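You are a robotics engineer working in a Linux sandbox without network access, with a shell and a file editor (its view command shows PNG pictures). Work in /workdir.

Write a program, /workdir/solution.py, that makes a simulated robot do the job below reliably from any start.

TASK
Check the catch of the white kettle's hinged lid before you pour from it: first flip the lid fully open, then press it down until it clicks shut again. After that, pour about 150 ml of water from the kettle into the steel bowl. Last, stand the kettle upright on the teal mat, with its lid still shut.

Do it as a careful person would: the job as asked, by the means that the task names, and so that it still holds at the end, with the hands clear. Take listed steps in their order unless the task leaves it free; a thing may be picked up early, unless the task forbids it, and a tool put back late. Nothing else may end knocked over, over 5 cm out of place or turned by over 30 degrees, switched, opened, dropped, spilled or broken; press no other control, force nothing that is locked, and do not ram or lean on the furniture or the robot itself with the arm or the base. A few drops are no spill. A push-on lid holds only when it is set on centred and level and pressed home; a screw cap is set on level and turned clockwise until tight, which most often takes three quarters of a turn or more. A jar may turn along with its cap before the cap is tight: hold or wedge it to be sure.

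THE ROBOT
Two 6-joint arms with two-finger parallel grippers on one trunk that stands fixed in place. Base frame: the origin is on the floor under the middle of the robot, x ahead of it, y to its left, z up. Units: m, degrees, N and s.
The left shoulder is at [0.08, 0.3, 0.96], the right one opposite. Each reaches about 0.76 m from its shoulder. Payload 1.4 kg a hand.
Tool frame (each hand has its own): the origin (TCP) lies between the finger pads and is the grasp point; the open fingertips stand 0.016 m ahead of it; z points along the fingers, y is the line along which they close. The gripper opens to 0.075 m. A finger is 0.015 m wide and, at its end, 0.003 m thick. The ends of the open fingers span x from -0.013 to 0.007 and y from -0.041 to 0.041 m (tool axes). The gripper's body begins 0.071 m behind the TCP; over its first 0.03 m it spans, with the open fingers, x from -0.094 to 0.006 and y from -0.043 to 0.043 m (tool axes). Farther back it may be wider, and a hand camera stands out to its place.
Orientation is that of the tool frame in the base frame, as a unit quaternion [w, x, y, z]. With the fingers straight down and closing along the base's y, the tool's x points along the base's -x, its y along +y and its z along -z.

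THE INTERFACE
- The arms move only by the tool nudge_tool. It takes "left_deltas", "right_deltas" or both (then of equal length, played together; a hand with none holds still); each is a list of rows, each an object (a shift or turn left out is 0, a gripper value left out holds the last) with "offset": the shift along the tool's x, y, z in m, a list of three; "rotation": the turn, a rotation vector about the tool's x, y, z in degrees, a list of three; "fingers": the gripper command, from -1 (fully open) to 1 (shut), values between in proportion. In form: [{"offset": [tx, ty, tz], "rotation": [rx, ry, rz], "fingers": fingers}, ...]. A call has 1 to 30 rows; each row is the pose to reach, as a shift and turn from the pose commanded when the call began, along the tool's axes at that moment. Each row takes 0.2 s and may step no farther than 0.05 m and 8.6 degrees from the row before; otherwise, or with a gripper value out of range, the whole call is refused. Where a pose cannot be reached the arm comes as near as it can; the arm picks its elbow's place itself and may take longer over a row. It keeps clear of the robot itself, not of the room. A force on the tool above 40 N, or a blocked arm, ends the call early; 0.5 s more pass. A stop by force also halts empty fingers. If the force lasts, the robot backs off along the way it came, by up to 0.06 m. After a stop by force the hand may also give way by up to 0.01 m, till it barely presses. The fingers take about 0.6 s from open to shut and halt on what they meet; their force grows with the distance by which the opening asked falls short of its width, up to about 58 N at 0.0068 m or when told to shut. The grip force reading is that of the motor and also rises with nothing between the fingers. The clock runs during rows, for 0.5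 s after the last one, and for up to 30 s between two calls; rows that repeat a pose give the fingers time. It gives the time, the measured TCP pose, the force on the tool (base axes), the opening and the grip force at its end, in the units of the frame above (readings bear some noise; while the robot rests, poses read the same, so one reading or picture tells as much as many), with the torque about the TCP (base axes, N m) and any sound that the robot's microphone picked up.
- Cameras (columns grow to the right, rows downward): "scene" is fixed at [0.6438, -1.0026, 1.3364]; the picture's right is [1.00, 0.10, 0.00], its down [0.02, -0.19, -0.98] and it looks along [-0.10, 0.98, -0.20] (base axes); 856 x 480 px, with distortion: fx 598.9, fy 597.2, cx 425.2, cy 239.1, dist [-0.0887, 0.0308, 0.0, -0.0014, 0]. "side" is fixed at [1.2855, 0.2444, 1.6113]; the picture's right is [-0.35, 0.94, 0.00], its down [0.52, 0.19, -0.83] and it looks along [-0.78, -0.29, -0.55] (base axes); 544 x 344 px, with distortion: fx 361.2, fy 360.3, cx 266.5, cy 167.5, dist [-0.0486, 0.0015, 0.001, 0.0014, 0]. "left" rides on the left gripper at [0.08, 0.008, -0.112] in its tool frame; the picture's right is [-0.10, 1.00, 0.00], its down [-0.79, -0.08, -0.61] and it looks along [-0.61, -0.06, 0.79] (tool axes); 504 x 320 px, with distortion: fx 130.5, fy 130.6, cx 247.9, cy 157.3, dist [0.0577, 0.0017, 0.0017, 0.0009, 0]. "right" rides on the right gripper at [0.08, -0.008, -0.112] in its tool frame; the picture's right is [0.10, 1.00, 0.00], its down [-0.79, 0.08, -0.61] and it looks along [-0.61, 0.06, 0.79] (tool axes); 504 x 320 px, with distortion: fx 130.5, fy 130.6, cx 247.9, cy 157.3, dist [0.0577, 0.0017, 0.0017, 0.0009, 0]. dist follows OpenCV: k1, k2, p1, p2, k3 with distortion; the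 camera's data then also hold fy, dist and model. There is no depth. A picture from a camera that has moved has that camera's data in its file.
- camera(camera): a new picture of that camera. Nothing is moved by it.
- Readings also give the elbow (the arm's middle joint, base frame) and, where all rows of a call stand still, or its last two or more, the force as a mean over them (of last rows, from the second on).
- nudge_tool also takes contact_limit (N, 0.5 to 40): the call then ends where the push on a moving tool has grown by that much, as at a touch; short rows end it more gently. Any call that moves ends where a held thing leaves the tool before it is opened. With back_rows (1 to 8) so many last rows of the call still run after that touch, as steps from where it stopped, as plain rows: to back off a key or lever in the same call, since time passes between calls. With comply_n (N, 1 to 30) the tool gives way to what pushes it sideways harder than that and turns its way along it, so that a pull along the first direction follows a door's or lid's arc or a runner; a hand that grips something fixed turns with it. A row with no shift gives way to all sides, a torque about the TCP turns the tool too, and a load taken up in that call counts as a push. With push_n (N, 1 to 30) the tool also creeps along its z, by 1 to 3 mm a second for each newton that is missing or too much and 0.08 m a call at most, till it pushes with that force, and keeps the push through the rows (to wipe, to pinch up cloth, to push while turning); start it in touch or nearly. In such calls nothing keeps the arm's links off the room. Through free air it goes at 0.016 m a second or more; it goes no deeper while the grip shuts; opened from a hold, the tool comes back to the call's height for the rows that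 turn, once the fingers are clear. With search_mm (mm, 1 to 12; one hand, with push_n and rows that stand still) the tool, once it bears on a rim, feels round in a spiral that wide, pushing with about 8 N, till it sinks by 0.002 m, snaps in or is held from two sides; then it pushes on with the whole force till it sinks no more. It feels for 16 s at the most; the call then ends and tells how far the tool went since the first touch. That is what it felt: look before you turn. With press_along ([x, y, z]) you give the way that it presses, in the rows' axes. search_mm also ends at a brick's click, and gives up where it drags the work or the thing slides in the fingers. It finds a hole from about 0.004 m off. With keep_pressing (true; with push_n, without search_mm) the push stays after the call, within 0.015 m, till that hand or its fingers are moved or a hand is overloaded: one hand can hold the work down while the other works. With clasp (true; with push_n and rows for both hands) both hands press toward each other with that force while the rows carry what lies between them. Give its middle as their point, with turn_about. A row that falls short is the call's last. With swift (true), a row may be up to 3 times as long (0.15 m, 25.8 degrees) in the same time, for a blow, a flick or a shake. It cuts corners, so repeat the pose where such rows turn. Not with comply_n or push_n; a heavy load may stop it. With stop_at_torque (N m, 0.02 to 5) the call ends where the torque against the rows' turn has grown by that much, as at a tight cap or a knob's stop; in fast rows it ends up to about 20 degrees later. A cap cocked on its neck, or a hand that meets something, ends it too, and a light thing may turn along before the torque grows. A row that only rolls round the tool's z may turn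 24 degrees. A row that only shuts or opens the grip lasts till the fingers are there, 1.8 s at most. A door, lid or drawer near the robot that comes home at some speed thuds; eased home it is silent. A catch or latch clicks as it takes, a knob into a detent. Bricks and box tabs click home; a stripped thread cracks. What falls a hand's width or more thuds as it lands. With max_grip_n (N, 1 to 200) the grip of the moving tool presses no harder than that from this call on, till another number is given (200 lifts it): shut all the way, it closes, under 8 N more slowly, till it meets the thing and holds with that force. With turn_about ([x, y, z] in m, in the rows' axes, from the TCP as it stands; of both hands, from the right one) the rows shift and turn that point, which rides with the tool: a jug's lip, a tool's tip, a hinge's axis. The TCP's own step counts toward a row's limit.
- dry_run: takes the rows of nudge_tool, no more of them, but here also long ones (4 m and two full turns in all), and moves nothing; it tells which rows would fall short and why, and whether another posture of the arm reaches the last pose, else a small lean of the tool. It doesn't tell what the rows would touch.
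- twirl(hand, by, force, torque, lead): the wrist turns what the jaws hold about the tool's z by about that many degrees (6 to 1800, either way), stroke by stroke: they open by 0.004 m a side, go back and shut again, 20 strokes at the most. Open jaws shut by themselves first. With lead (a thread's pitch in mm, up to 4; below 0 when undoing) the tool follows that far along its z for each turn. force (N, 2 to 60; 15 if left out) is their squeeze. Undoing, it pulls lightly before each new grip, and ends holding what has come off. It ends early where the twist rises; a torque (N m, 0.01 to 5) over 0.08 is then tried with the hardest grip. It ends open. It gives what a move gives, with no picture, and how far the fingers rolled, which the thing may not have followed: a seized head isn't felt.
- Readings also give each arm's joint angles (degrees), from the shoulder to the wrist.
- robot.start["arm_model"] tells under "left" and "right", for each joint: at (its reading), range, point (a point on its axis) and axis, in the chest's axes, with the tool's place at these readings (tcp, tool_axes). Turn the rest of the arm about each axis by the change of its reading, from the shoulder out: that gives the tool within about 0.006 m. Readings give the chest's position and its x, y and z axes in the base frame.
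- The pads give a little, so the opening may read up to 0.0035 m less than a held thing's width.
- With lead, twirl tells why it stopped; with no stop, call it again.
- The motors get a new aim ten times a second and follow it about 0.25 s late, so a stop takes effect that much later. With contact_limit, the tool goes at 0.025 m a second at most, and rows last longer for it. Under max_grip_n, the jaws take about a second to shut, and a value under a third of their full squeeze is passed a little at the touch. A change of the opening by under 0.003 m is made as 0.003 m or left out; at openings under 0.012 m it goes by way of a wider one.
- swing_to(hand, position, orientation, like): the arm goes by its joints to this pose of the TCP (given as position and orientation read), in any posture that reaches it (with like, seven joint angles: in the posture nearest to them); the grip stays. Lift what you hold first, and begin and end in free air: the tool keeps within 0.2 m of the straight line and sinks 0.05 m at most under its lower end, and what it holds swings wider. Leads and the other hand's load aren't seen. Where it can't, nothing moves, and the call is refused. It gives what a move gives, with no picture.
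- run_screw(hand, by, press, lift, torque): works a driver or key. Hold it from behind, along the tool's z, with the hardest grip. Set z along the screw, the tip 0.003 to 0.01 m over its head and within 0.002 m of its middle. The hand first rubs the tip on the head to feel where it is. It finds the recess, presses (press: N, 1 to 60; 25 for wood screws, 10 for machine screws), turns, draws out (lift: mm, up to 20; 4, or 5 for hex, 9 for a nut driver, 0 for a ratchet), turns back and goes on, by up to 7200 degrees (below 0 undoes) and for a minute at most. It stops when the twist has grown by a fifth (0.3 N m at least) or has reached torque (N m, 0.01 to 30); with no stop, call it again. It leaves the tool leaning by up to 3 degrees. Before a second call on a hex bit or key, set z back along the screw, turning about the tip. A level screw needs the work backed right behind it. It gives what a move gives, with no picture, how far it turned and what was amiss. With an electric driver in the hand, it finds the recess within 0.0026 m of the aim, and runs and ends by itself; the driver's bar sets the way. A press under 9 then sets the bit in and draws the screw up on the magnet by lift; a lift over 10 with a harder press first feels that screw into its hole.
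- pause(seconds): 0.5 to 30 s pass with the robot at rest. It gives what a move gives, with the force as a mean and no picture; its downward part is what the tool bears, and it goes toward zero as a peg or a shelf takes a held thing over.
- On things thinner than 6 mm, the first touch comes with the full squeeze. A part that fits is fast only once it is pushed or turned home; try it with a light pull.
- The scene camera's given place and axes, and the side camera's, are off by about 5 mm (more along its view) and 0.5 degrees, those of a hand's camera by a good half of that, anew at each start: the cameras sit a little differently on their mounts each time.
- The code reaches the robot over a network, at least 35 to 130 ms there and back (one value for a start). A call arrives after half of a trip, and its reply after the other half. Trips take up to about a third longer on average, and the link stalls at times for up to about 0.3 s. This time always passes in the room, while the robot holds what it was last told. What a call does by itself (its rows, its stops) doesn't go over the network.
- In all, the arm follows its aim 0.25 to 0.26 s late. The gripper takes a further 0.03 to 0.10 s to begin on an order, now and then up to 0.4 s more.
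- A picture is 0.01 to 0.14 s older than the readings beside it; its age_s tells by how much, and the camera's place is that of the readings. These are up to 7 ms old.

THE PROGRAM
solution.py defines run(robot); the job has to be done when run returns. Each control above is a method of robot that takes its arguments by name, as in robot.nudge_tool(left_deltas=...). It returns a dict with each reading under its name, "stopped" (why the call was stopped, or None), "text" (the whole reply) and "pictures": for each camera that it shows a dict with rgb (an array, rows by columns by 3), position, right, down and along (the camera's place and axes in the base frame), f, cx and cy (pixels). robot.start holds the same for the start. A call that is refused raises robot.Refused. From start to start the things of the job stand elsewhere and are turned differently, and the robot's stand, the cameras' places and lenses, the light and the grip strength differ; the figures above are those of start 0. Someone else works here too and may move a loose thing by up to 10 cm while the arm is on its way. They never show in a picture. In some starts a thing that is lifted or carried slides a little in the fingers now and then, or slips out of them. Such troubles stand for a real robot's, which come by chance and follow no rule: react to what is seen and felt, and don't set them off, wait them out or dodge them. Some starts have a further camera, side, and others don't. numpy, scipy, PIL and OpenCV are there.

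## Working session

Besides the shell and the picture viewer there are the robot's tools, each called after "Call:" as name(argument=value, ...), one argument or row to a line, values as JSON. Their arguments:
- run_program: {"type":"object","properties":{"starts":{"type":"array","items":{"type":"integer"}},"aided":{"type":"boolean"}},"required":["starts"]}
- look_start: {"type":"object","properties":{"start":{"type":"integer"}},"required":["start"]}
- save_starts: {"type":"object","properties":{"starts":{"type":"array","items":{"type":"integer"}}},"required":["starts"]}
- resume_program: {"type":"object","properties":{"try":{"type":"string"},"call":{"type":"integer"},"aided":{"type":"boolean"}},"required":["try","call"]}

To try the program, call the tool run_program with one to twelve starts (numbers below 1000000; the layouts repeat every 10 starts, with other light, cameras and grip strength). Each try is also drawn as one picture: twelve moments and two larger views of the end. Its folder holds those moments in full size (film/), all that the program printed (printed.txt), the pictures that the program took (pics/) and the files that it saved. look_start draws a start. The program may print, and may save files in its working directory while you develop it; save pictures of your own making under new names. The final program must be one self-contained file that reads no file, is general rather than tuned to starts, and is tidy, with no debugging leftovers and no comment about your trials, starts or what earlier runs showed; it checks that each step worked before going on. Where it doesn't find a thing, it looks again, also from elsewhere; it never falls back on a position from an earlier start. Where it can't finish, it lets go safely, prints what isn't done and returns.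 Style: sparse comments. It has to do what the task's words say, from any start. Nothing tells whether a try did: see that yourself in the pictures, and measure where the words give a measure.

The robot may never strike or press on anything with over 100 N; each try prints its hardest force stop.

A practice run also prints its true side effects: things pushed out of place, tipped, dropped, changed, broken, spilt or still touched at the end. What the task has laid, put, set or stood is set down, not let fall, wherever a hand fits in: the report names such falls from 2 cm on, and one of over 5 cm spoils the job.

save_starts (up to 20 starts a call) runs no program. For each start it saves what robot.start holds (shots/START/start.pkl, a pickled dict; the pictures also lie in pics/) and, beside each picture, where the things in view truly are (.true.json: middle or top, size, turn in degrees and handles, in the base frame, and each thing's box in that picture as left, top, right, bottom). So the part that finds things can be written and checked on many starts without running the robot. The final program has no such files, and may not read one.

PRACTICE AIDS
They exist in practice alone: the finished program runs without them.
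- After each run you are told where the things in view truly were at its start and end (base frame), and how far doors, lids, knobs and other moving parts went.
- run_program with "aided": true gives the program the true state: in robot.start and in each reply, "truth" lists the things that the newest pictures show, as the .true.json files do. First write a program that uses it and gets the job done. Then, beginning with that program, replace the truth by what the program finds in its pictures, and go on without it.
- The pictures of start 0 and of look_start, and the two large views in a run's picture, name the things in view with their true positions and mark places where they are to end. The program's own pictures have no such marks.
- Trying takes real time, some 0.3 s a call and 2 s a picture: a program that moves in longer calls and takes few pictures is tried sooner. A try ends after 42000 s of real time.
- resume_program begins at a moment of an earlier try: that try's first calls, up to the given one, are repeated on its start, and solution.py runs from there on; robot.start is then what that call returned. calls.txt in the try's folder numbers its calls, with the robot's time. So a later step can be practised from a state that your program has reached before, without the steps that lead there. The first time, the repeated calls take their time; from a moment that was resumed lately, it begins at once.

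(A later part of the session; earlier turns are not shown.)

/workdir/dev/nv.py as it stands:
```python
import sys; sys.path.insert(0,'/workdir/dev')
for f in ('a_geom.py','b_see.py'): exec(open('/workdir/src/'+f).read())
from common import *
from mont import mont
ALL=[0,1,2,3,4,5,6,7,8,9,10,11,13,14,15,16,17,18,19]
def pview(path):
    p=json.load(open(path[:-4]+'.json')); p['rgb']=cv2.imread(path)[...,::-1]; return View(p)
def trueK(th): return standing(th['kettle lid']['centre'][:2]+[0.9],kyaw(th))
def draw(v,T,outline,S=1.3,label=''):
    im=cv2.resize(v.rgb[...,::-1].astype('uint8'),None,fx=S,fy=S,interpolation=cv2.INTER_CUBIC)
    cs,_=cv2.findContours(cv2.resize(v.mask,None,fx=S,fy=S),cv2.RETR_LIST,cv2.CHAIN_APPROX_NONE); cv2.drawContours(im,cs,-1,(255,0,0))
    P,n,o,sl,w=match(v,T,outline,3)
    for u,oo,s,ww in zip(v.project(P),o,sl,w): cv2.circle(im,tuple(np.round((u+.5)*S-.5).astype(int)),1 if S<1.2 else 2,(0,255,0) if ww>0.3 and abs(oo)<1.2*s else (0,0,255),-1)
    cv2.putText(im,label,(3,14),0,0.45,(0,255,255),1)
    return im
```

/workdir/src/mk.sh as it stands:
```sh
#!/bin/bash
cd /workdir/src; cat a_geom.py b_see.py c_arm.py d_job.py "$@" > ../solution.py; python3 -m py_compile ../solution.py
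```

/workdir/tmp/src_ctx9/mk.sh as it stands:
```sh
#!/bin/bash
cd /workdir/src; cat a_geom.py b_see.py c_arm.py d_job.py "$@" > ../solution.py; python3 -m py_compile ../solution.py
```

View /workdir/runs/047_start182/film.png

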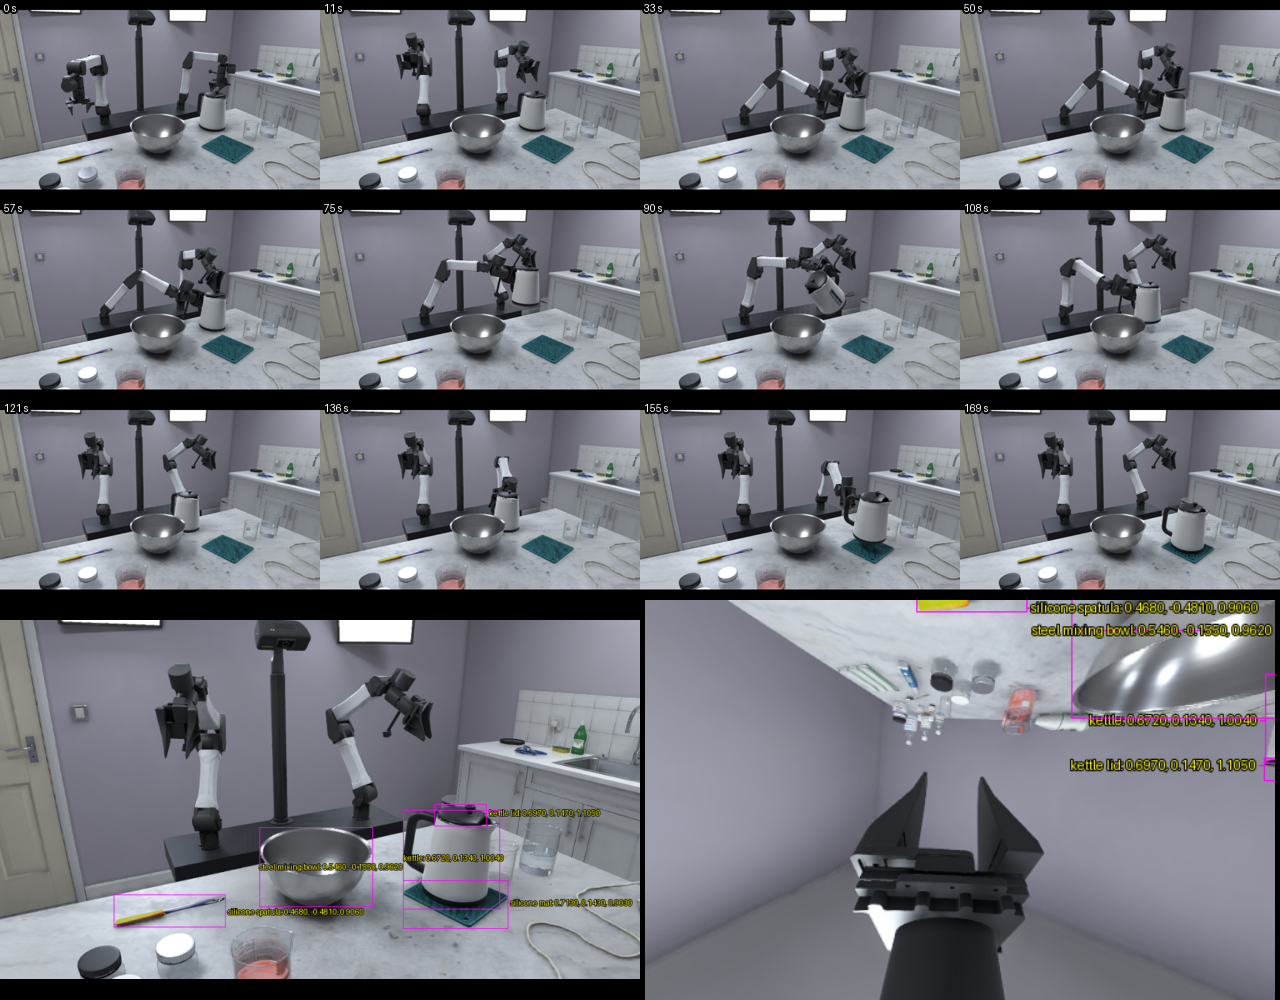

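```bash
cd /workdir/runs; grep -v "mount" 047_start188/log.txt | cut -c1-220 | grep -n -B22 -A30 "Trying" | head -120; grep -n -B12 -A14 "OFF unseen" 047_start182/log.txt | cut -c1-260
```

```text
41-[  58.7   136 #63]      go l F -6.0 at [0.4595 0.2514 1.1169] err [ 0. -1.  1.] lag [ 0.1  1.4  1.7  4.3 -0.6  0.2] 0.023
42-[  59.6   137 #64]      go r F 4.0 at [0.3239 0.2522 1.0046] err [ 0.  1. -1.] lag [ 0.1 -2.6 -1.4 -6.3  0.4 -2.2] 0.0207
43-[  60.4   139 #65]      go l F -8.0 at [0.4597 0.2515 1.1173] err [ 0. -1.  2.] lag [ 0.1  2.1  2.1  6.0 -0.8  0.2] 0.023
44-[  61.1   141 #66]      go r F 6.0 at [0.3237 0.2517 1.0033] err [ 0.  0. -3.] lag [ 0.0 -3.4 -2.2 -9.0  0.3 -3.4] 0.0207
45-[  61.9   142 #67]      go l F -10.0 at [0.4596 0.2521 1.1176] err [ 0. -1.  2.] lag [-0.0  2.5  2.6  7.5 -1.1  0.2] 0.023
46-[  62.7   144 #68]      go r F 8.0 at [0.3217 0.2520 1.0012] err [-2.  1. -5.] lag [  0.2  -4.2  -2.9 -11.6   0.3  -4.4] 0.0207
47-[  63.5   145 #69]      go l F -12.0 at [0.4597 0.2514 1.1180] err [ 0. -1.  2.] lag [ 0.0  3.0  3.2  8.9 -1.4  0.1] 0.023
48-[  64.2   147 #70]      go r F 10.0 at [0.3222 0.2512 1.0002] err [-1. -0. -6.] lag [  0.1  -5.2  -3.5 -14.6   0.3  -5.5] 0.0207
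49-[  65.0   148 #71]      go l F -14.0 at [0.4597 0.2521 1.1182] err [ 0. -1.  3.] lag [-0.0  3.5  3.8 10.4 -1.4  0.2] 0.023
50-[  65.8   150 #72]      go r F 12.0 at [0.3217 0.2510 0.9992] err [-2. -0. -7.] lag [  0.1  -6.1  -4.2 -17.3   0.2  -7.0] 0.0207
51-[  66.6   152 #73]      go l F -16.0 at [0.4535 0.2513 1.1373] err [-6. -1. 22.] lag [ 0.2  2.2  2.9 12.8 -1.8  0.2] 0.023
52-[  67.7   154 #74]      go l F 0.0 at [0.4507 0.2502 1.1413] err [-3. -1.  4.] lag [ 0.2 -0.5 -0.4  0.5 -0.2 -0.3] 0.023
53-[  70.9   162 #79] popped gaps 0.023 0.0207 errL [-3. -1.  4.] errR [3. 1. 0.] F [0. 0. 0.] [0. 0. 0.]  lid 21.8 [0.452, 0.246, 1.12] yaw -174.0 tilt 0 foot 0.9
54-[  74.7   170 #82] swung 102 est 89.0 gaps 0.023 0.0207 errL [10.  3.  6.] errR [ 1. -0. -2.] F [0. 0. 0.] [0. 0. 0.]  lid 82.0 [0.399, 0.242, 1.157] yaw -173.0 tilt 2 foot 0.898
55-[  77.5   175 #84] swung -2 est 6.3 gaps 0.0226 0.0207 errL [-3. -3.  9.] errR [3. 0. 0.] F [0. 0. 0.] [0. 0. 0.]  lid 2.6 [0.456, 0.246, 1.101] yaw -174.0 tilt 0 foot 0.9
56-[  79.3   178 #86]      go l F 4.0 at [0.4563 0.2501 1.1203] err [-3. -3.  8.] lag [ 0.5 -2.2 -1.2 -2.9  0.4  0.3] 0.0218
57-[  80.1   180 #87]      go l F 8.0 at [0.4564 0.2503 1.1191] err [-3. -3.  6.] lag [ 0.5 -2.8 -2.7 -5.4  0.8  0.3] 0.0218
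58-[  80.9   181 #88] >> swing_to ['heard: click']
59-[  80.9   181 #88]      go l F 12.0 at [0.4510 0.2500 1.1147] err [-9. -3.  2.] lag [ 0.4 -4.1 -3.3 -7.3  0.6  0.1] 0.014
60-[  81.8   183 #89] >> nudge_tool ['stopped in row 1 (left hand): the held thing left the tool; the commanded pose is now the measured one']
61-[  81.8   183 #89] TROUBLE in press_lid the left arm was stopped (stopped in row 1 (left hand): the held thing left the tool; the commanded pose is now the measured one) best 0  lid 2.6 [0.456, 0.246, 1.101] yaw -174.0 t
62-[  81.8   183 #89] TROUBLE in check_lid the left arm was stopped (stopped in row 1 (left hand): the held thing left the tool; the commanded pose is now the measured one) best 0  lid 2.6 [0.456, 0.246, 1.101] yaw -174.0 t
63:Trying again: the left arm was stopped (stopped in row 1 (left hand): the held thing left the tool; the commanded pose is now the measured one).
64-[  82.6   184 #90]      go l F 0.0 at [0.4483 0.2505 1.1171] err [-0.  0.  0.] lag [ 0.0 -0.0 -0.0  0.0  0.0  0.0] 0.0
65-[  84.9   188 #92] == withdraw gaps 0.0484 0.0207
66-[  88.5   195 #94]      go r F 0.0 at [0.3288 0.2513 1.0067] err [ 1. -0.  0.] lag [-0.1  0.1 -0.2  0.3 -0.1 -0.0] 0.0207
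67-[  91.7   198 #96] == withdraw gaps 0.0484 0.0488
68-[  96.0   203 #99] find bowl [ 0.572 -0.173  0.900] [0.80 0.77] [[0.561, -0.165, 0.962]]
69-[  96.0   203 #99] find kettle [0.468 0.242 0.900] [0.64 0.61]  lid -0.0 [0.456, 0.246, 1.099] yaw -174.0 tilt 0 foot 0.9
70-[  96.0   203 #99]    yaw -175
71-[  96.0   203 #99] == start_over gaps 0.0484 0.0488
72-[  98.6   206 #101]   sight l 0.88 K [0.452 0.238 0.890] yaw -173 up [0.02 0.03] tool [ 0.050 -0.011  0.290]  lid -0.0 [0.456, 0.246, 1.099] yaw -174.0 tilt 0 foot 0.9
73-[  98.6   207 #103] find kettle [0.468 0.241 0.900] [0.64 0.61]  lid -0.0 [0.456, 0.246, 1.099] yaw -174.0 tilt 0 foot 0.9
74-[  98.6   207 #103]    yaw -173
75-[ 104.5   213 #106]   sight r 0.78 K [0.458 0.261 0.918] yaw -176 up [-0.03 -0.06] tool [0.127 0.099 0.190]  lid -0.0 [0.456, 0.246, 1.099] yaw -174.0 tilt 0 foot 0.9
76-[ 106.8   216 #109]   sight r 0.8 K [0.456 0.255 0.919] yaw -174 up [-0.03 -0.03] tool [0.123 0.061 0.104]  lid -0.0 [0.456, 0.246, 1.099] yaw -174.0 tilt 0 foot 0.9
77-[ 108.7   219 #112]   sight r 0.76 K [0.456 0.257 0.920] yaw -175 up [-0.03 -0.05] tool [0.124 0.035 0.096]  lid -0.0 [0.456, 0.246, 1.099] yaw -174.0 tilt 0 foot 0.9
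78-[ 109.9   221 #114]   sight r 0.73 K [0.456 0.259 0.919] yaw -174 up [-0.03 -0.06] tool [ 0.125 -0.015  0.091]  lid -0.0 [0.456, 0.247, 1.099] yaw -175.0 tilt 0 foot 0.9
79-[ 111.4   225 #116]   grip r 0.71 0.0207 held [ 0.124 -0.014  0.090] [-0.01 -0.96 -0.28] com [ 0.0047 -0.1172 -0.0094] K [0.465 0.243 0.901] up [-0.01 -0.02  1.00] W 11  lid -0.0 [0.456, 0.247, 1.099] yaw -175.0 tilt 0 f
80-[ 111.4   225 #116] calibrated [-1.0  0.5  0.3  2.2  1.8  0.5]
81-[ 111.4   225 #116] == take_handle gaps 0.0484 0.0207
82-[ 111.4   226 #117]   sight l 0.84 K [0.453 0.243 0.892] yaw -174 up [0.02 0.03] tool [0.028 0.002 0.270]  lid -0.0 [0.456, 0.247, 1.099] yaw -175.0 tilt 0 foot 0.9
83-[ 112.9   229 #119]   sight l 0.85 K [0.450 0.244 0.895] yaw -174 up [0.04 0.03] tool [-0.002  0.002  0.261]  lid -0.0 [0.456, 0.247, 1.099] yaw -175.0 tilt 0 foot 0.9
84-[ 113.8   232 #121]   sight l 0.87 K [0.450 0.244 0.895] yaw -174 up [0.04 0.03] tool [-0.003  0.000  0.259]  lid -0.0 [0.456, 0.247, 1.099] yaw -175.0 tilt 0 foot 0.9
85-[ 115.6   235 #124]   sight l 0.85 K [0.454 0.244 0.895] yaw -174 up [0.02 0.03] tool [-0.004 -0.000  0.238]  lid -0.0 [0.456, 0.247, 1.099] yaw -175.0 tilt 0 foot 0.9
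86-[ 116.5   237 #126]   sight l 0.84 K [0.454 0.244 0.895] yaw -174 up [0.02 0.03] tool [-0.002 -0.000  0.225]  lid -0.0 [0.456, 0.247, 1.099] yaw -175.0 tilt 0 foot 0.9
87-[ 119.4   242 #129]      go l F 0.0 at [0.4623 0.2516 1.1156] err [ 0.  0. -0.] lag [-0.1  0.0 -0.0 -0.0 -0.0 -0.0] 0.023
88-[ 119.4   243 #130]   sight l 0.85 K [0.454 0.244 0.894] yaw -174 up [0.02 0.03] tool [-0.004 -0.001  0.221]  lid -0.0 [0.456, 0.247, 1.099] yaw -175.0 tilt 0 foot 0.9
89-[ 119.4   243 #130] == take_knob gaps 0.023 0.0207
90-[ 121.3   247 #132]      go l F 4.0 at [0.4619 0.2506 1.1151] err [-0. -1. -1.] lag [ 0.1 -1.1 -1.0 -3.1  0.3  0.0] 0.023
91-[ 122.1   248 #133]      go l F 8.0 at [0.4617 0.2513 1.1146] err [-0.  0. -1.] lag [ 0.0 -2.0 -2.3 -5.9  0.6 -0.0] 0.023
92-[ 122.9   250 #134]      go l F 12.0 at [0.4609 0.2512 1.1133] err [-1. -0. -2.] lag [ 0.1 -3.1 -3.2 -8.9  1.0 -0.0] 0.023
93-[ 123.7   251 #135]      go l F 16.0 at [0.4604 0.2520 1.1122] err [-2.  1. -3.] lag [  0.0  -4.2  -4.1 -11.9   1.4   0.0] 0.023
103-[ 136.1   266 #171]   grip l 0.71 0.0217 held [0.125 0.011 0.092] [ 0.05  0.96 -0.26] com [ 0.0087  0.1168 -0.0134] K [0.423 0.097 0.900] up [-0.01  0.03  1.00] W 11  lid -0.0 [0.419, 0.097, 1.099] yaw -169.0 tilt 0 foot 0.9
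104-[ 138.5   270 #174]      go l F -8.2 at [0.2941 0.0701 1.0071] err [ 2. -0.  2.] lag [-0.1  2.2  2.7  9.5  1.6  5.3] 0.0217
105-[ 141.6   274 #178]      go l F -11.0 at [0.2940 0.0704 1.0615] err [ 3. -1. -3.] lag [-0.0  3.4  4.5 12.0  2.5  6.8] 0.0217
106-[ 141.6   275 #179]   grip l 0.69 0.0217 held [0.125 0.011 0.093] [ 0.06  0.97 -0.25] com [ 0.0093  0.1169 -0.0145] K [0.427 0.099 0.958] up [-0.02  0.02  1.00] W 11  lid -0.0 [0.419, 0.098, 1.151] yaw -169.0 tilt 0 foot 0.952
107-[ 141.6   275 #179] == lift gaps 0.0217 0.0486
108-[ 141.6   275 #179] == pass_to gaps 0.0217 0.0486
109-[ 141.6   275 #179] stand left -155 13.5
110-[ 141.6   276 #180]   grip l 0.65 0.0217 held [0.125 0.010 0.092] [ 0.07  0.97 -0.24] com [ 0.0088  0.1165 -0.0146] K [0.426 0.099 0.959] up [-0.02  0.01  1.00] W 11  lid -0.0 [0.418, 0.098, 1.152] yaw -169.0 tilt 0 foot 0.953
111-[ 148.8   333 #189]   grip l 0.79 0.0217 held [0.119 0.007 0.117] [-0.44  0.90  0.10] com [0.0366 0.1045 0.0381] K [0.691 0.118 0.979] up [ 0.10 -0.31  0.94] W 11  lid -0.0 [0.703, 0.052, 1.17] yaw 176.0 tilt 20 foot 0.948
112-[ 154.4   438 #196] over [0.716 0.136 0.906] carried [0.721 0.136 0.972]  lid -0.0 [0.715, 0.133, 1.164] yaw -153.0 tilt 6 foot 0.957
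113-[ 154.4   438 #196] == bring_over gaps 0.022 0.0486
114-[ 154.4   440 #198] find mat [0.720 0.134 0.900] [0.74 0.53] [[0.713, 0.143, 0.903]]
115:[ 154.4   441 #199]   OFF unseen grip l 0.79 0.022 held [0.119 0.007 0.117] [-0.44  0.90  0.10] com [0.0366 0.1045 0.0381] K [0.721 0.136 0.972] up [-0.04  0.00  1.00] W 11  lid -0.0 [0.715, 0.133, 1.164] yaw -153.0 tilt 6 foot 0.957
116-[ 156.5   443 #201]      go l F -11.0 at [0.6030 0.0802 1.0850] err [ 0.  0. 19.] lag [ 0.0  4.0  3.2 18.8 -0.0  5.6] 0.022
117-[ 160.3   449 #206]      go l F -7.7 at [0.6031 0.0797 1.0566] err [-0. -0. 11.] lag [-0.0  2.6  2.3 14.4 -0.2  4.4] 0.022
118-[ 161.8   452 #207]      go l F 0.0 at [0.6022 0.0787 1.0509] err [-1. -1.  5.] lag [ 0.1 -0.7 -0.2  0.9  0.1  0.4] 0.022
119-[ 161.8   452 #207] == set_down gaps 0.022 0.0486
120-[ 162.6   453 #208]      go l F 0.0 at [0.6019 0.0787 1.0511] err [-0.  0.  0.] lag [ 0.0  0.0  0.1 -0.3  0.0  0.0] 0.022
121-[ 165.7   457 #210] == withdraw gaps 0.049 0.0486
122-[ 168.7   459 #211] == move_to_mat gaps 0.049 0.0486
123-[ 168.7   460 #213] find kettle [0.707 0.141 0.900] [0.58 0.54]  lid -0.0 [0.697, 0.147, 1.105] yaw -151.0 tilt 0 foot 0.906
124-[ 168.7   460 #213]    yaw -155
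125-[ 168.7   461 #213] find mat [0.718 0.136 0.900] [0.84 0.65] [[0.713, 0.143, 0.903]]
126-[ 168.7   461 #213] OFF 0.012
127-[ 168.7   461 #213] == stand_on_mat gaps 0.049 0.0486
128-Done, with about 150 ml poured.
```

```bash
cd /workdir/src; ./mk.sh x_log.py x_wet.py; cp -r /workdir/src /workdir/tmp/src_ctx11
```

```text
(no output)
```

Call:
run_program(
  starts=[220,221,222,223,224,225,226,227,228,229,232,235],
  aided=true,
)

```text
start 220: the program ran to its end; ended at 316 s after 347 calls; force stops 0; side effects: none; picture: runs/048_start220/film.png
truly, at the start (base frame, m): kettle lid middle [0.467, 0.134, 1.099], turned to -0.0 degrees (shut 0.0, open 82.0); kettle middle [0.495, 0.133, 0.998], turned -3.0 degrees; steel mixing bowl middle [0.498, -0.248, 0.962], turned 97.0 degrees; silicone mat middle [0.749, 0.045, 0.903], turned 90.0 degrees; silicone spatula middle [0.468, -0.531, 0.906], turned -90.0 degrees; kettle switch middle [0.515, 0.035, 0.922], turned to -0.0 degrees (shut 0.0, open 14.0); medium glass beaker middle [0.701, 0.24, 0.947], turned -102.0 degrees; rinsing beaker middle [0.724, 0.367, 0.963], turned -82.0 degrees; cream jar lid middle [0.665, -0.55, 0.949], turned -80.0 degrees
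truly, at the end (base frame, m): kettle lid middle [0.747, 0.031, 1.105], turned to -0.0 degrees (shut 0.0, open 82.0); kettle middle [0.723, 0.017, 1.004], turned -149.0 degrees; steel mixing bowl middle [0.498, -0.248, 0.962], turned 97.0 degrees; silicone mat middle [0.749, 0.045, 0.903], turned 90.0 degrees; silicone spatula middle [0.468, -0.531, 0.906], turned -90.0 degrees; cream jar lid middle [0.665, -0.55, 0.949], turned -80.0 degrees; kettle switch middle [0.653, 0.088, 0.928], turned to 0.0 degrees (shut 0.0, open 14.0); cream jar middle [0.665, -0.55, 0.926], turned -80.0 degrees; large glass beaker middle [0.82, -0.434, 0.963], turned -90.0 degrees
truly, parts that move: kettle lid turns from 0 (shut) to 82 (open) degrees: -0 at the start, -0 to 82 on the way, -0 at the end; kettle switch turns from 0 (shut) to 14 (open) degrees: -0 at the start, -0 to -0 on the way, 0 at the end; blender run button slides from 0 (shut) to 3 (open) mm: -0 at the start, -0 to -0 on the way, -0 at the end; blender speed switch slides from 0 (shut) to 13 (open) mm: 0 at the start, 0 to 0 on the way, 0 at the end
DOSE 145 ml, weight 9.81, max tilt 91.4, bobs 42, real 2910
[ 311.1  3141 #344] OFF 0.008
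[ 316.2  3150 #346] DISC 346 [ 0.498 -0.259  0.900] 0.27
Done, with about 145 ml poured.

start 221: the program ran to its end; ended at 286 s after 316 calls; force stops 0; side effects: none; picture: runs/048_start221/film.png
truly, at the start (base frame, m): kettle lid middle [0.472, 0.164, 1.099], turned to -0.0 degrees (shut 0.0, open 82.0); kettle middle [0.491, 0.144, 0.998], turned -45.0 degrees; steel mixing bowl middle [0.498, -0.234, 0.962], turned -78.0 degrees; silicone mat middle [0.7, 0.044, 0.903], turned -90.0 degrees; silicone spatula middle [0.468, -0.531, 0.906], turned -90.0 degrees; kettle switch middle [0.44, 0.058, 0.922], turned to -0.0 degrees (shut 0.0, open 14.0); medium glass beaker middle [0.701, 0.223, 0.947], turned -102.0 degrees; rinsing beaker middle [0.724, 0.35, 0.963], turned -82.0 degrees; cream jar lid middle [0.665, -0.55, 0.949], turned -80.0 degrees
truly, at the end (base frame, m): kettle lid middle [0.694, 0.043, 1.105], turned to -0.0 degrees (shut 0.0, open 82.0); kettle middle [0.667, 0.036, 1.004], turned -163.0 degrees; steel mixing bowl middle [0.498, -0.234, 0.962], turned -79.0 degrees; silicone mat middle [0.7, 0.044, 0.903], turned -90.0 degrees; kettle switch middle [0.616, 0.121, 0.928], turned to 0.0 degrees (shut 0.0, open 14.0); silicone spatula middle [0.468, -0.531, 0.906], turned -90.0 degrees; cream jar lid middle [0.665, -0.55, 0.949], turned -80.0 degrees; large glass beaker middle [0.82, -0.434, 0.963], turned -90.0 degrees; cream jar middle [0.665, -0.55, 0.926], turned -80.0 degrees
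truly, parts that move: kettle lid turns from 0 (shut) to 82 (open) degrees: -0 at the start, -0 to 82 on the way, -0 at the end; kettle switch turns from 0 (shut) to 14 (open) degrees: -0 at the start, -0 to -0 on the way, 0 at the end
DOSE 160 ml, weight 9.97, max tilt 92.5, bobs 42, real 2792
[ 280.9  3043 #314] OFF 0.005
[ 286.2  3053 #316] DISC 316 [ 0.496 -0.229  0.900] 0.27
Done, with about 160 ml poured.

start 222: the program ran to its end; ended at 224 s after 286 calls; force stops 0; side effects: none; picture: runs/048_start222/film.png
truly, at the start (base frame, m): kettle lid middle [0.484, 0.241, 1.099], turned to -0.0 degrees (shut 0.0, open 82.0); kettle middle [0.456, 0.24, 0.998], turned -177.0 degrees; steel mixing bowl middle [0.546, -0.155, 0.962], turned -142.0 degrees; silicone mat middle [0.713, 0.143, 0.903], turned 102.0 degrees; silicone spatula middle [0.468, -0.481, 0.906], turned -90.0 degrees; kettle switch middle [0.427, 0.336, 0.922], turned to -0.0 degrees (shut 0.0, open 14.0); cream jar lid middle [0.665, -0.5, 0.949], turned -80.0 degrees; cream jar middle [0.665, -0.5, 0.926], turned -80.0 degrees; cream jar lid middle [0.645, -0.625, 0.949], turned -60.0 degrees
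truly, at the end (base frame, m): kettle lid middle [0.708, 0.144, 1.105], turned to -0.0 degrees (shut 0.0, open 82.0); kettle middle [0.682, 0.134, 1.004], turned -159.0 degrees; steel mixing bowl middle [0.546, -0.155, 0.962], turned -142.0 degrees; silicone mat middle [0.713, 0.143, 0.903], turned 102.0 degrees; kettle switch middle [0.625, 0.216, 0.928], turned to 0.0 degrees (shut 0.0, open 14.0); large glass beaker middle [0.82, -0.384, 0.963], turned -90.0 degrees; cream jar lid middle [0.665, -0.5, 0.949], turned -80.0 degrees; silicone spatula middle [0.468, -0.481, 0.906], turned -90.0 degrees; cream jar middle [0.665, -0.5, 0.926], turned -80.0 degrees
truly, parts that move: kettle lid turns from 0 (shut) to 82 (open) degrees: -0 at the start, -0 to 82 on the way, -0 at the end; kettle switch turns from 0 (shut) to 14 (open) degrees: -0 at the start, -0 to -0 on the way, 0 at the end
DOSE 143 ml, weight 9.86, max tilt 91.4, bobs 55, real 3641
[ 219.1  3775 #284] OFF 0.003
[ 224.1  3781 #286] DISC 286 [ 0.541 -0.161  0.900] 0.27
Done, with about 143 ml poured.

start 223: the program ran to its end; ended at 244 s after 285 calls; force stops 0; side effects: none; picture: runs/048_start223/film.png
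truly, at the start (base frame, m): kettle lid middle [0.448, 0.152, 1.099], turned to -0.0 degrees (shut 0.0, open 82.0); kettle middle [0.42, 0.159, 0.998], turned 167.0 degrees; steel mixing bowl middle [0.582, -0.218, 0.962], turned 85.0 degrees; silicone mat middle [0.743, 0.044, 0.903], turned -3.0 degrees; kettle switch middle [0.419, 0.259, 0.922], turned to -0.0 degrees (shut 0.0, open 14.0); silicone spatula middle [0.468, -0.531, 0.906], turned -90.0 degrees; medium glass beaker middle [0.701, 0.248, 0.947], turned -102.0 degrees; rinsing beaker middle [0.724, 0.375, 0.963], turned -82.0 degrees; cream jar lid middle [0.665, -0.55, 0.949], turned -80.0 degrees
truly, at the end (base frame, m): kettle lid middle [0.734, 0.035, 1.105], turned to -0.0 degrees (shut 0.0, open 82.0); kettle middle [0.708, 0.023, 1.004], turned -153.0 degrees; steel mixing bowl middle [0.582, -0.218, 0.962], turned 85.0 degrees; silicone mat middle [0.743, 0.044, 0.903], turned -3.0 degrees; large glass beaker middle [0.82, -0.434, 0.963], turned -90.0 degrees; cream jar lid middle [0.665, -0.55, 0.949], turned -80.0 degrees; cream jar middle [0.665, -0.55, 0.926], turned -80.0 degrees; silicone spatula middle [0.468, -0.531, 0.906], turned -90.0 degrees; blender speed switch middle [1.017, -0.261, 0.961], slid to 0.0 (shut 0.0, open 0.013); blender run button middle [1.024, -0.218, 0.96], slid to -0.0 (shut 0.0, open 0.003); stick blender middle [1.006, -0.334, 0.931], turned -9.0 degrees
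truly, parts that move: kettle lid turns from 0 (shut) to 82 (open) degrees: -0 at the start, -0 to 82 on the way, -0 at the end; kettle switch turns from 0 (shut) to 14 (open) degrees: -0 at the start, -0 to -0 on the way, 0 at the end; blender run button slides from 0 (shut) to 3 (open) mm: -0 at the start, -0 to -0 on the way, -0 at the end; blender speed switch slides from 0 (shut) to 13 (open) mm: 0 at the start, 0 to 0 on the way, 0 at the end
DOSE 146 ml, weight 9.58, max tilt 91.1, bobs 56, real 4317
[ 238.5  5352 #283] OFF 0.006
[ 243.7  5357 #285] DISC 285 [ 0.581 -0.220  0.900] 0.26
Done, with about 146 ml poured.

start 224: the program ran to its end; ended at 260 s after 309 calls; force stops 0; side effects: none; picture: runs/048_start224/film.png
truly, at the start (base frame, m): kettle lid middle [0.493, 0.021, 1.099], turned to -0.0 degrees (shut 0.0, open 82.0); kettle middle [0.484, -0.006, 0.998], turned -109.0 degrees; steel mixing bowl middle [0.51, -0.353, 0.962], turned 2.0 degrees; silicone mat middle [0.7, -0.058, 0.903], turned -90.0 degrees; silicone spatula middle [0.468, -0.631, 0.906], turned -90.0 degrees; kettle switch middle [0.384, 0.004, 0.922], turned to -0.0 degrees (shut 0.0, open 14.0); rinsing beaker middle [0.724, 0.248, 0.963], turned -82.0 degrees; medium glass beaker middle [0.701, 0.121, 0.947], turned -102.0 degrees
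truly, at the end (base frame, m): kettle lid middle [0.69, -0.061, 1.105], turned to -0.0 degrees (shut 0.0, open 82.0); kettle middle [0.67, -0.042, 1.004], turned 138.0 degrees; steel mixing bowl middle [0.51, -0.353, 0.962], turned 2.0 degrees; silicone mat middle [0.7, -0.058, 0.903], turned -90.0 degrees; silicone spatula middle [0.468, -0.631, 0.906], turned -90.0 degrees; cream jar lid middle [0.665, -0.65, 0.949], turned -80.0 degrees; cream jar middle [0.665, -0.65, 0.926], turned -80.0 degrees; large glass beaker middle [0.82, -0.534, 0.963], turned -90.0 degrees
truly, parts that move: kettle lid turns from 0 (shut) to 82 (open) degrees: -0 at the start, -0 to 82 on the way, -0 at the end; kettle switch turns from 0 (shut) to 14 (open) degrees: -0 at the start, -0 to -0 on the way, 0 at the end
DOSE 153 ml, weight 9.69, max tilt 94.0, bobs 44, real 3469
[ 255.0  5183 #306] OFF 0.008
[ 259.9  5379 #308] DISC 308 [ 0.511 -0.362  0.900] 0.27
Done, with about 153 ml poured.

start 225: the program ran to its end; ended at 317 s after 371 calls; force stops 0; side effects: none; picture: runs/048_start225/film.png
truly, at the start (base frame, m): kettle lid middle [0.439, 0.095, 1.099], turned to -0.0 degrees (shut 0.0, open 82.0); kettle middle [0.433, 0.123, 0.998], turned 103.0 degrees; steel mixing bowl middle [0.455, -0.21, 0.962], turned -177.0 degrees; silicone mat middle [0.716, -0.019, 0.903], turned 9.0 degrees; kettle switch middle [0.522, 0.168, 0.922], turned to -0.0 degrees (shut 0.0, open 14.0); silicone spatula middle [0.468, -0.581, 0.906], turned -90.0 degrees; medium glass beaker middle [0.701, 0.188, 0.947], turned -102.0 degrees; rinsing beaker middle [0.724, 0.315, 0.963], turned -82.0 degrees
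truly, at the end (base frame, m): kettle lid middle [0.712, -0.02, 1.105], turned to -0.0 degrees (shut 0.0, open 82.0); kettle middle [0.686, -0.031, 1.004], turned -154.0 degrees; steel mixing bowl middle [0.455, -0.21, 0.962], turned -177.0 degrees; silicone mat middle [0.716, -0.019, 0.903], turned 9.0 degrees; silicone spatula middle [0.468, -0.581, 0.906], turned -90.0 degrees; kettle switch middle [0.623, 0.045, 0.928], turned to 0.0 degrees (shut 0.0, open 14.0); cream jar lid middle [0.665, -0.6, 0.949], turned -80.0 degrees; cream jar middle [0.665, -0.6, 0.926], turned -80.0 degrees; large glass beaker middle [0.82, -0.484, 0.963], turned -90.0 degrees
truly, parts that move: kettle lid turns from 0 (shut) to 82 (open) degrees: -0 at the start, -0 to 82 on the way, -0 at the end; kettle switch turns from 0 (shut) to 14 (open) degrees: -0 at the start, -0 to -0 on the way, 0 at the end
Trying again: the kettle doesn't sit right in the fingers.
DOSE 163 ml, weight 9.66, max tilt 96.5, bobs 44, real 3462
[ 312.7  6182 #368] OFF 0.005
[ 316.7  6284 #370] DISC 370 [ 0.453 -0.211  0.900] 0.27
Done, with about 163 ml poured.

start 226: the program ran to its end; ended at 252 s after 289 calls; force stops 0; side effects: none; picture: runs/048_start226/film.png
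truly, at the start (base frame, m): kettle lid middle [0.543, 0.227, 1.099], turned to -0.0 degrees (shut 0.0, open 82.0); kettle middle [0.542, 0.199, 0.998], turned -90.0 degrees; steel mixing bowl middle [0.478, -0.252, 0.962], turned -101.0 degrees; silicone mat middle [0.754, 0.14, 0.903], turned -175.0 degrees; kettle switch middle [0.446, 0.174, 0.922], turned to -0.0 degrees (shut 0.0, open 14.0); silicone spatula middle [0.468, -0.581, 0.906], turned -90.0 degrees; medium glass beaker middle [0.701, 0.315, 0.947], turned -102.0 degrees; rinsing beaker middle [0.724, 0.442, 0.963], turned -82.0 degrees
truly, at the end (base frame, m): kettle lid middle [0.747, 0.135, 1.105], turned to -0.0 degrees (shut 0.0, open 82.0); kettle middle [0.725, 0.118, 1.004], turned -140.0 degrees; steel mixing bowl middle [0.478, -0.252, 0.962], turned -101.0 degrees; silicone mat middle [0.754, 0.14, 0.903], turned -175.0 degrees; silicone spatula middle [0.468, -0.581, 0.906], turned -90.0 degrees; large glass beaker middle [0.82, -0.484, 0.963], turned -90.0 degrees; cream jar lid middle [0.665, -0.6, 0.949], turned -80.0 degrees; cream jar middle [0.665, -0.6, 0.926], turned -80.0 degrees; kettle switch middle [0.645, 0.176, 0.928], turned to 0.0 degrees (shut 0.0, open 14.0)
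truly, parts that move: kettle lid turns from 0 (shut) to 82 (open) degrees: -0 at the start, -0 to 82 on the way, -0 at the end; kettle switch turns from 0 (shut) to 14 (open) degrees: -0 at the start, -0 to -0 on the way, 0 at the end
DOSE 141 ml, weight 9.75, max tilt 92.1, bobs 42, real 3448
[ 246.4  4804 #287] OFF 0.004
[ 251.4  4810 #289] DISC 289 [ 0.477 -0.260  0.900] 0.27
Done, with about 141 ml poured.

start 227: the program ran to its end; ended at 277 s after 318 calls; force stops 0; side effects: none; picture: runs/048_start227/film.png
truly, at the start (base frame, m): kettle lid middle [0.424, 0.178, 1.099], turned to -0.0 degrees (shut 0.0, open 82.0); kettle middle [0.417, 0.15, 0.998], turned -102.0 degrees; steel mixing bowl middle [0.461, -0.22, 0.962], turned -34.0 degrees; silicone mat middle [0.709, 0.119, 0.903], turned -155.0 degrees; kettle switch middle [0.318, 0.148, 0.922], turned to -0.0 degrees (shut 0.0, open 14.0); silicone spatula middle [0.468, -0.581, 0.906], turned -90.0 degrees; medium glass beaker middle [0.701, 0.312, 0.947], turned -102.0 degrees; rinsing beaker middle [0.724, 0.439, 0.963], turned -82.0 degrees
truly, at the end (base frame, m): kettle lid middle [0.699, 0.116, 1.105], turned to -0.0 degrees (shut 0.0, open 82.0); kettle middle [0.676, 0.1, 1.004], turned -143.0 degrees; steel mixing bowl middle [0.461, -0.22, 0.962], turned -35.0 degrees; silicone mat middle [0.709, 0.119, 0.903], turned -155.0 degrees; silicone spatula middle [0.468, -0.581, 0.906], turned -90.0 degrees; cream jar lid middle [0.665, -0.6, 0.949], turned -80.0 degrees; cream jar middle [0.665, -0.6, 0.926], turned -80.0 degrees; large glass beaker middle [0.82, -0.484, 0.963], turned -90.0 degrees
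truly, parts that move: kettle lid turns from 0 (shut) to 82 (open) degrees: -0 at the start, -0 to 82 on the way, -0 at the end; kettle switch turns from 0 (shut) to 14 (open) degrees: -0 at the start, -0 to -0 on the way, 0 at the end
DOSE 147 ml, weight 9.90, max tilt 93.2, bobs 42, real 3219
[ 272.9  5661 #315] OFF 0.007
[ 276.7  5748 #317] DISC 317 [ 0.459 -0.223  0.900] 0.27
Done, with about 147 ml poured.

start 228: the program ran to its end; ended at 248 s after 308 calls; force stops 0; side effects: none; picture: runs/048_start228/film.png
truly, at the start (base frame, m): kettle lid middle [0.459, 0.247, 1.099], turned to -0.0 degrees (shut 0.0, open 82.0); kettle middle [0.455, 0.219, 0.998], turned -97.0 degrees; steel mixing bowl middle [0.561, -0.165, 0.962], turned 1.0 degrees; silicone mat middle [0.734, 0.19, 0.903], turned -23.0 degrees; silicone spatula middle [0.468, -0.481, 0.906], turned -90.0 degrees; kettle switch middle [0.357, 0.206, 0.922], turned to -0.0 degrees (shut 0.0, open 14.0); cream jar lid middle [0.665, -0.5, 0.949], turned -80.0 degrees; cream jar middle [0.665, -0.5, 0.926], turned -80.0 degrees; cream jar lid middle [0.645, -0.625, 0.949], turned -60.0 degrees
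truly, at the end (base frame, m): kettle lid middle [0.723, 0.178, 1.105], turned to -0.0 degrees (shut 0.0, open 82.0); kettle middle [0.702, 0.16, 1.004], turned -137.0 degrees; steel mixing bowl middle [0.561, -0.165, 0.962], turned 1.0 degrees; silicone mat middle [0.734, 0.19, 0.903], turned -23.0 degrees; kettle switch middle [0.619, 0.214, 0.928], turned to 0.0 degrees (shut 0.0, open 14.0); large glass beaker middle [0.82, -0.384, 0.963], turned -90.0 degrees; cream jar lid middle [0.665, -0.5, 0.949], turned -80.0 degrees; silicone spatula middle [0.468, -0.481, 0.906], turned -90.0 degrees; cream jar middle [0.665, -0.5, 0.926], turned -80.0 degrees
truly, parts that move: kettle lid turns from 0 (shut) to 82 (open) degrees: -0 at the start, -0 to 82 on the way, -0 at the end; kettle switch turns from 0 (shut) to 14 (open) degrees: -0 at the start, -0 to -0 on the way, 0 at the end
DOSE 148 ml, weight 9.48, max tilt 93.3, bobs 55, real 3921
[ 242.4  5113 #306] OFF 0.009
[ 247.5  5118 #308] DISC 308 [ 0.560 -0.172  0.900] 0.27
Done, with about 148 ml poured.

start 229: the program ran to its end; ended at 244 s after 301 calls; force stops 0; side effects: none; picture: runs/048_start229/film.png
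truly, at the start (base frame, m): kettle lid middle [0.5, 0.165, 1.099], turned to -0.0 degrees (shut 0.0, open 82.0); kettle middle [0.476, 0.151, 0.998], turned -150.0 degrees; steel mixing bowl middle [0.647, -0.166, 0.962], turned 154.0 degrees; silicone mat middle [0.7, 0.171, 0.903], turned -90.0 degrees; kettle switch middle [0.406, 0.222, 0.922], turned to -0.0 degrees (shut 0.0, open 14.0); silicone spatula middle [0.468, -0.581, 0.906], turned -90.0 degrees; medium glass beaker middle [0.701, 0.35, 0.947], turned -102.0 degrees
truly, at the end (base frame, m): kettle lid middle [0.689, 0.162, 1.105], turned to -0.0 degrees (shut 0.0, open 82.0); kettle middle [0.663, 0.151, 1.004], turned -156.0 degrees; steel mixing bowl middle [0.647, -0.166, 0.962], turned 154.0 degrees; silicone mat middle [0.7, 0.171, 0.903], turned -90.0 degrees; blender run button middle [1.024, -0.268, 0.96], slid to -0.0 (shut 0.0, open 0.003); blender speed switch middle [1.017, -0.311, 0.961], slid to 0.0 (shut 0.0, open 0.013); large glass beaker middle [0.82, -0.484, 0.963], turned -90.0 degrees; stick blender middle [1.006, -0.384, 0.931], turned -9.0 degrees; kettle switch middle [0.602, 0.23, 0.928], turned to 0.0 degrees (shut 0.0, open 14.0); blender cord middle [0.964, 0.163, 0.908]
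truly, parts that move: kettle lid turns from 0 (shut) to 82 (open) degrees: -0 at the start, -0 to 82 on the way, -0 at the end; kettle switch turns from 0 (shut) to 14 (open) degrees: -0 at the start, -0 to -0 on the way, 0 at the end; blender run button slides from 0 (shut) to 3 (open) mm: -0 at the start, -0 to -0 on the way, -0 at the end; blender speed switch slides from 0 (shut) to 13 (open) mm: 0 at the start, 0 to 0 on the way, 0 at the end
DOSE 152 ml, weight 9.12, max tilt 91.1, bobs 56, real 4111
[ 240.0  6122 #299] OFF 0.008
[ 244.3  6228 #301] DISC 301 [ 0.642 -0.166  0.900] 0.27
Done, with about 152 ml poured.

start 232: the simulator could not run this start; take another

start 235: the program ran to its end; ended at 275 s after 313 calls; force stops 0; side effects: none; picture: runs/048_start235/film.png
truly, at the start (base frame, m): kettle lid middle [0.439, 0.095, 1.099], turned to -0.0 degrees (shut 0.0, open 82.0); kettle middle [0.433, 0.123, 0.998], turned 103.0 degrees; steel mixing bowl middle [0.455, -0.21, 0.962], turned -177.0 degrees; silicone mat middle [0.716, -0.019, 0.903], turned 9.0 degrees; kettle switch middle [0.522, 0.168, 0.922], turned to -0.0 degrees (shut 0.0, open 14.0); silicone spatula middle [0.468, -0.581, 0.906], turned -90.0 degrees; medium glass beaker middle [0.701, 0.188, 0.947], turned -102.0 degrees; rinsing beaker middle [0.724, 0.315, 0.963], turned -82.0 degrees
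truly, at the end (base frame, m): kettle lid middle [0.71, -0.016, 1.105], turned to -0.0 degrees (shut 0.0, open 82.0); kettle middle [0.683, -0.022, 1.004], turned -166.0 degrees; steel mixing bowl middle [0.455, -0.21, 0.962], turned -177.0 degrees; silicone mat middle [0.716, -0.019, 0.903], turned 9.0 degrees; silicone spatula middle [0.468, -0.581, 0.906], turned -90.0 degrees; cream jar lid middle [0.665, -0.6, 0.949], turned -80.0 degrees; kettle switch middle [0.636, 0.065, 0.928], turned to 0.0 degrees (shut 0.0, open 14.0); cream jar middle [0.665, -0.6, 0.926], turned -80.0 degrees; large glass beaker middle [0.82, -0.484, 0.963], turned -90.0 degrees
truly, parts that move: kettle lid turns from 0 (shut) to 82 (open) degrees: -0 at the start, -0 to 82 on the way, -0 at the end; kettle switch turns from 0 (shut) to 14 (open) degrees: -0 at the start, -0 to -0 on the way, 0 at the end
DOSE 170 ml, weight 9.63, max tilt 93.2, bobs 41, real 3386
[ 269.9  6240 #310] OFF 0.008
[ 274.5  6352 #312] DISC 312 [ 0.454 -0.202  0.900] 0.27
Done, with about 170 ml poured.
```

```bash
cd /workdir; cat dev/t_disc.py; ls runs/048_start220 | head
```

```text
# t_disc.py run [starts]: water volume from the last right-hand picture
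import sys; sys.path.insert(0,'/workdir/dev')
from nv import *
import glob, re, os
from scipy.optimize import least_squares
PROF=np.array([(0.0563,0),(0.0696,0.012),(0.0882,0.03)])
def level(r): return np.interp(r,PROF[:,0]-0.001,PROF[:,1])
def volume(r):
    h=level(r); r0=0.0553; return np.pi*h*(r*r+r*r0+r0*r0)/3*1e6
def rim(eye):
    return tube(radial(np.arange(0,362,2.))*0.1265+0.1215*Z,0.0035,eye)
def outer(eye):
    e=radial(np.arange(0,360,2.)); c=e*0.1265+0.1215*Z; s=unit(eye-c); n=unit(np.cross(np.cross(Z,e),s)); n*=np.sign(np.sum(n*e,1,keepdims=True))
    return edges(c+0.0035*n,n,0)
def disc(r): return lambda eye: ring(r,level(r)+0.001,eye,-1,(1,0),np.arange(0,360,3.))
def measure(f,B,tool=None):
    v=pview(f)
    mt=np.array([[-0.79*0+0,0,0]])
    # gripper mask from the camera's own pose
    st=json.load(open(f[:-4]+'.json')); side='left' if 'left' in f else 'right'; sg=1 if side=='left' else -1
    C=pose(Rotation.from_matrix(np.array([[-0.1*sg,1,0],[-0.79,-0.08*sg,-0.61],[-0.61,-0.06*sg,0.79]]).T).as_matrix(),(0.08,0.008*sg,-0.112))
    v.hide_gripper(v.T@inv(C),0.049)
    w=copy.deepcopy(v); c=cv2.GaussianBlur(v.rgb,(0,0),0.7); w.gray=(np.log((c[...,1]+c[...,2]+10)/(2*c[...,0]+10))*1.5).astype(np.float32)
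    rng=np.random.default_rng(0); A=np.arange(0,360,2.)
    RI=float(os.environ.get('RI',0.1232))
    ro=lambda e: ring(0.13,0.1235,e,0,(1,0),A); ri=lambda e: ring(RI,0.1243,e,1,(1,0),A); both=lambda e: np.concatenate([ro(e),ri(e)])
    T2,q2=best_of([fit(w,disc(0.069),pose(p=B+rng.normal(size=3)*0.015),[.03,.03,.03,5,5,.01],(16,10,6,4,3,2,2),(0,0,.01)) for _ in range(40)])
    def pts(view,T,ol,reach=2):
        P,n,o,sl,s=match(view,T,ol,reach); return view.project(P)+n*o[:,None],n,s*np.exp(-0.5*(o/reach)**2)
    u2,n2,s2=pts(w,T2,disc(0.069))
    def dist(u,n,P):
        c=v.project(P); i=np.argmin(norm(c[None]-u[:,None],axis=2),1); t=unit(c[(i+1)%len(c)]-c[i-1]); nn=t[:,::-1]*[1,-1]; nn*=np.sign(np.sum(nn*n,1,keepdims=True))
        return np.sum((u-c[i])*nn,1)
    best=None
    cands=sorted([fit(v,both,T2@about(np.array([0,0,.01]),X,rng.normal()*2)@about(np.array([0,0,.01]),Y,rng.normal()*2)@pose(p=(0,0,rng.normal()*0.005)),[.006,.006,.008,2,2,.01],(8,6,4,3,2,2),(0,0,.01)) for _ in range(40)],key=lambda c:-c[1])
    for T,q in cands[:12:2]:
        def at(x): return T@pose(p=(0,0,.12))@pose(Rotation.from_rotvec([x[3],x[4],0]).as_matrix(),x[:3])@pose(p=(0,0,-.12))
        x=np.array([0,0,0,0,0,0.069])
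        for it in range(3):
            M=[(pts(v,at(x),ol,3 if it<2 else 2),ol) for ol in (ro,ri)]
            def res(x):
                P=at(x); eye=apply(inv(P),v.T[:3,3])
                return np.r_[np.concatenate([dist(u,n,apply(P,ol(eye)[:,:3]))*s*0.5 for (u,n,s),ol in M]),dist(u2,n2,apply(P,disc(x[5])(eye)[:,:3]))*s2,x[:3]/0.05,x[3:5]/0.2]
            r=least_squares(res,x,loss='soft_l1',f_scale=0.3,x_scale=[.001]*3+[.01]*2+[.001]); x=r.x
        _,_,o,sl,s=match(v,at(x),both,3); q=np.mean(s*np.exp(-0.5*o**2)); _,_,o2,sl,s=match(w,at(x),disc(x[5]),3); qq=np.mean(s*np.exp(-0.5*(o2/0.6)**2))
        if best is None or q+qq>best[0]: best=(q+qq,x,at(x),q,qq,r)
    _,x,T,q,qq,r=best
    sd=np.sqrt(np.diag(inv(r.jac.T@r.jac)))[5]*0.4
    im=draw(v,T,both,1.0,f"{f.split('/')[-3]} {volume(x[5]):.0f} ml")
    for u in v.project(apply(T,np.r_[disc(x[5])(Z)[::2,:3],[[0,0,0.001]]])): cv2.circle(im,tuple(np.round(u).astype(int)),1,(255,0,255),-1)
    return x[5],sd,q,qq,np.sqrt(np.mean(r.fun**2)),T,im
if __name__=='__main__':
    ims=[]
    for d in sorted(glob.glob(f'/workdir/runs/{sys.argv[1]}_start*')):
        log=open(d+'/log.txt').read(); m=re.search(r'DISC \d+ \[(.*?)\]',log)
        if not m: continue
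        r,sd,q,q2,rms,T,im=measure(sorted(glob.glob(d+'/pics/*right.png'))[-1],np.array(m[1].split(),float)); ims.append(im)
        print(d.split('/')[-1],f"r {r*1000:.2f} +-{sd*1000:.2f} vol {volume(r):.0f} | q {q:.2f} {q2:.2f} rms {rms:.2f} up {np.round(T[:2,2],3)} |",re.findall(r'DOSE (\d+)',log),flush=True)
    mont(ims,3,'/tmp/o.png')
bobs.pkl
calls.txt
film
film.png
log.txt
pics
printed.txt
shots.pkl
solution.py
```

```bash
cd /workdir/dev; time python3 t_disc.py 048
```

```text
048_start220 r 68.66 +-0.16 vol 146 | q 0.42 0.42 rms 0.27 up [0.019 0.113] | ['145']
048_start221 r 68.27 +-0.12 vol 141 | q 0.45 0.63 rms 0.31 up [0.019 0.056] | ['160']
048_start222 r 68.23 +-0.15 vol 140 | q 0.56 0.63 rms 0.28 up [ 0.034 -0.065] | ['143']
048_start223 r 69.43 +-0.12 vol 157 | q 0.59 0.54 rms 0.34 up [-0.018  0.019] | ['146']
048_start224 r 69.77 +-0.13 vol 162 | q 0.47 0.54 rms 0.30 up [ 0.006 -0.008] | ['153']
048_start225 r 70.01 +-0.15 vol 166 | q 0.68 0.60 rms 0.25 up [-0.128 -0.067] | ['163']
048_start226 r 67.77 +-0.10 vol 134 | q 0.51 0.55 rms 0.34 up [-0.065  0.029] | ['141']
048_start227 r 69.41 +-0.16 vol 157 | q 0.65 0.54 rms 0.26 up [-0.057  0.065] | ['147']
048_start228 r 67.55 +-0.12 vol 131 | q 0.62 0.38 rms 0.33 up [-0.079 -0.247] | ['148']
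048_start229 r 70.27 +-0.15 vol 169 | q 0.62 0.34 rms 0.32 up [-0.055 -0.017] | ['152']
048_start235 r 68.50 +-0.11 vol 144 | q 0.62 0.55 rms 0.25 up [-0.028 -0.003] | ['170']
real	0m28.496s
user	0m28.511s
sys	0m0.067s
```

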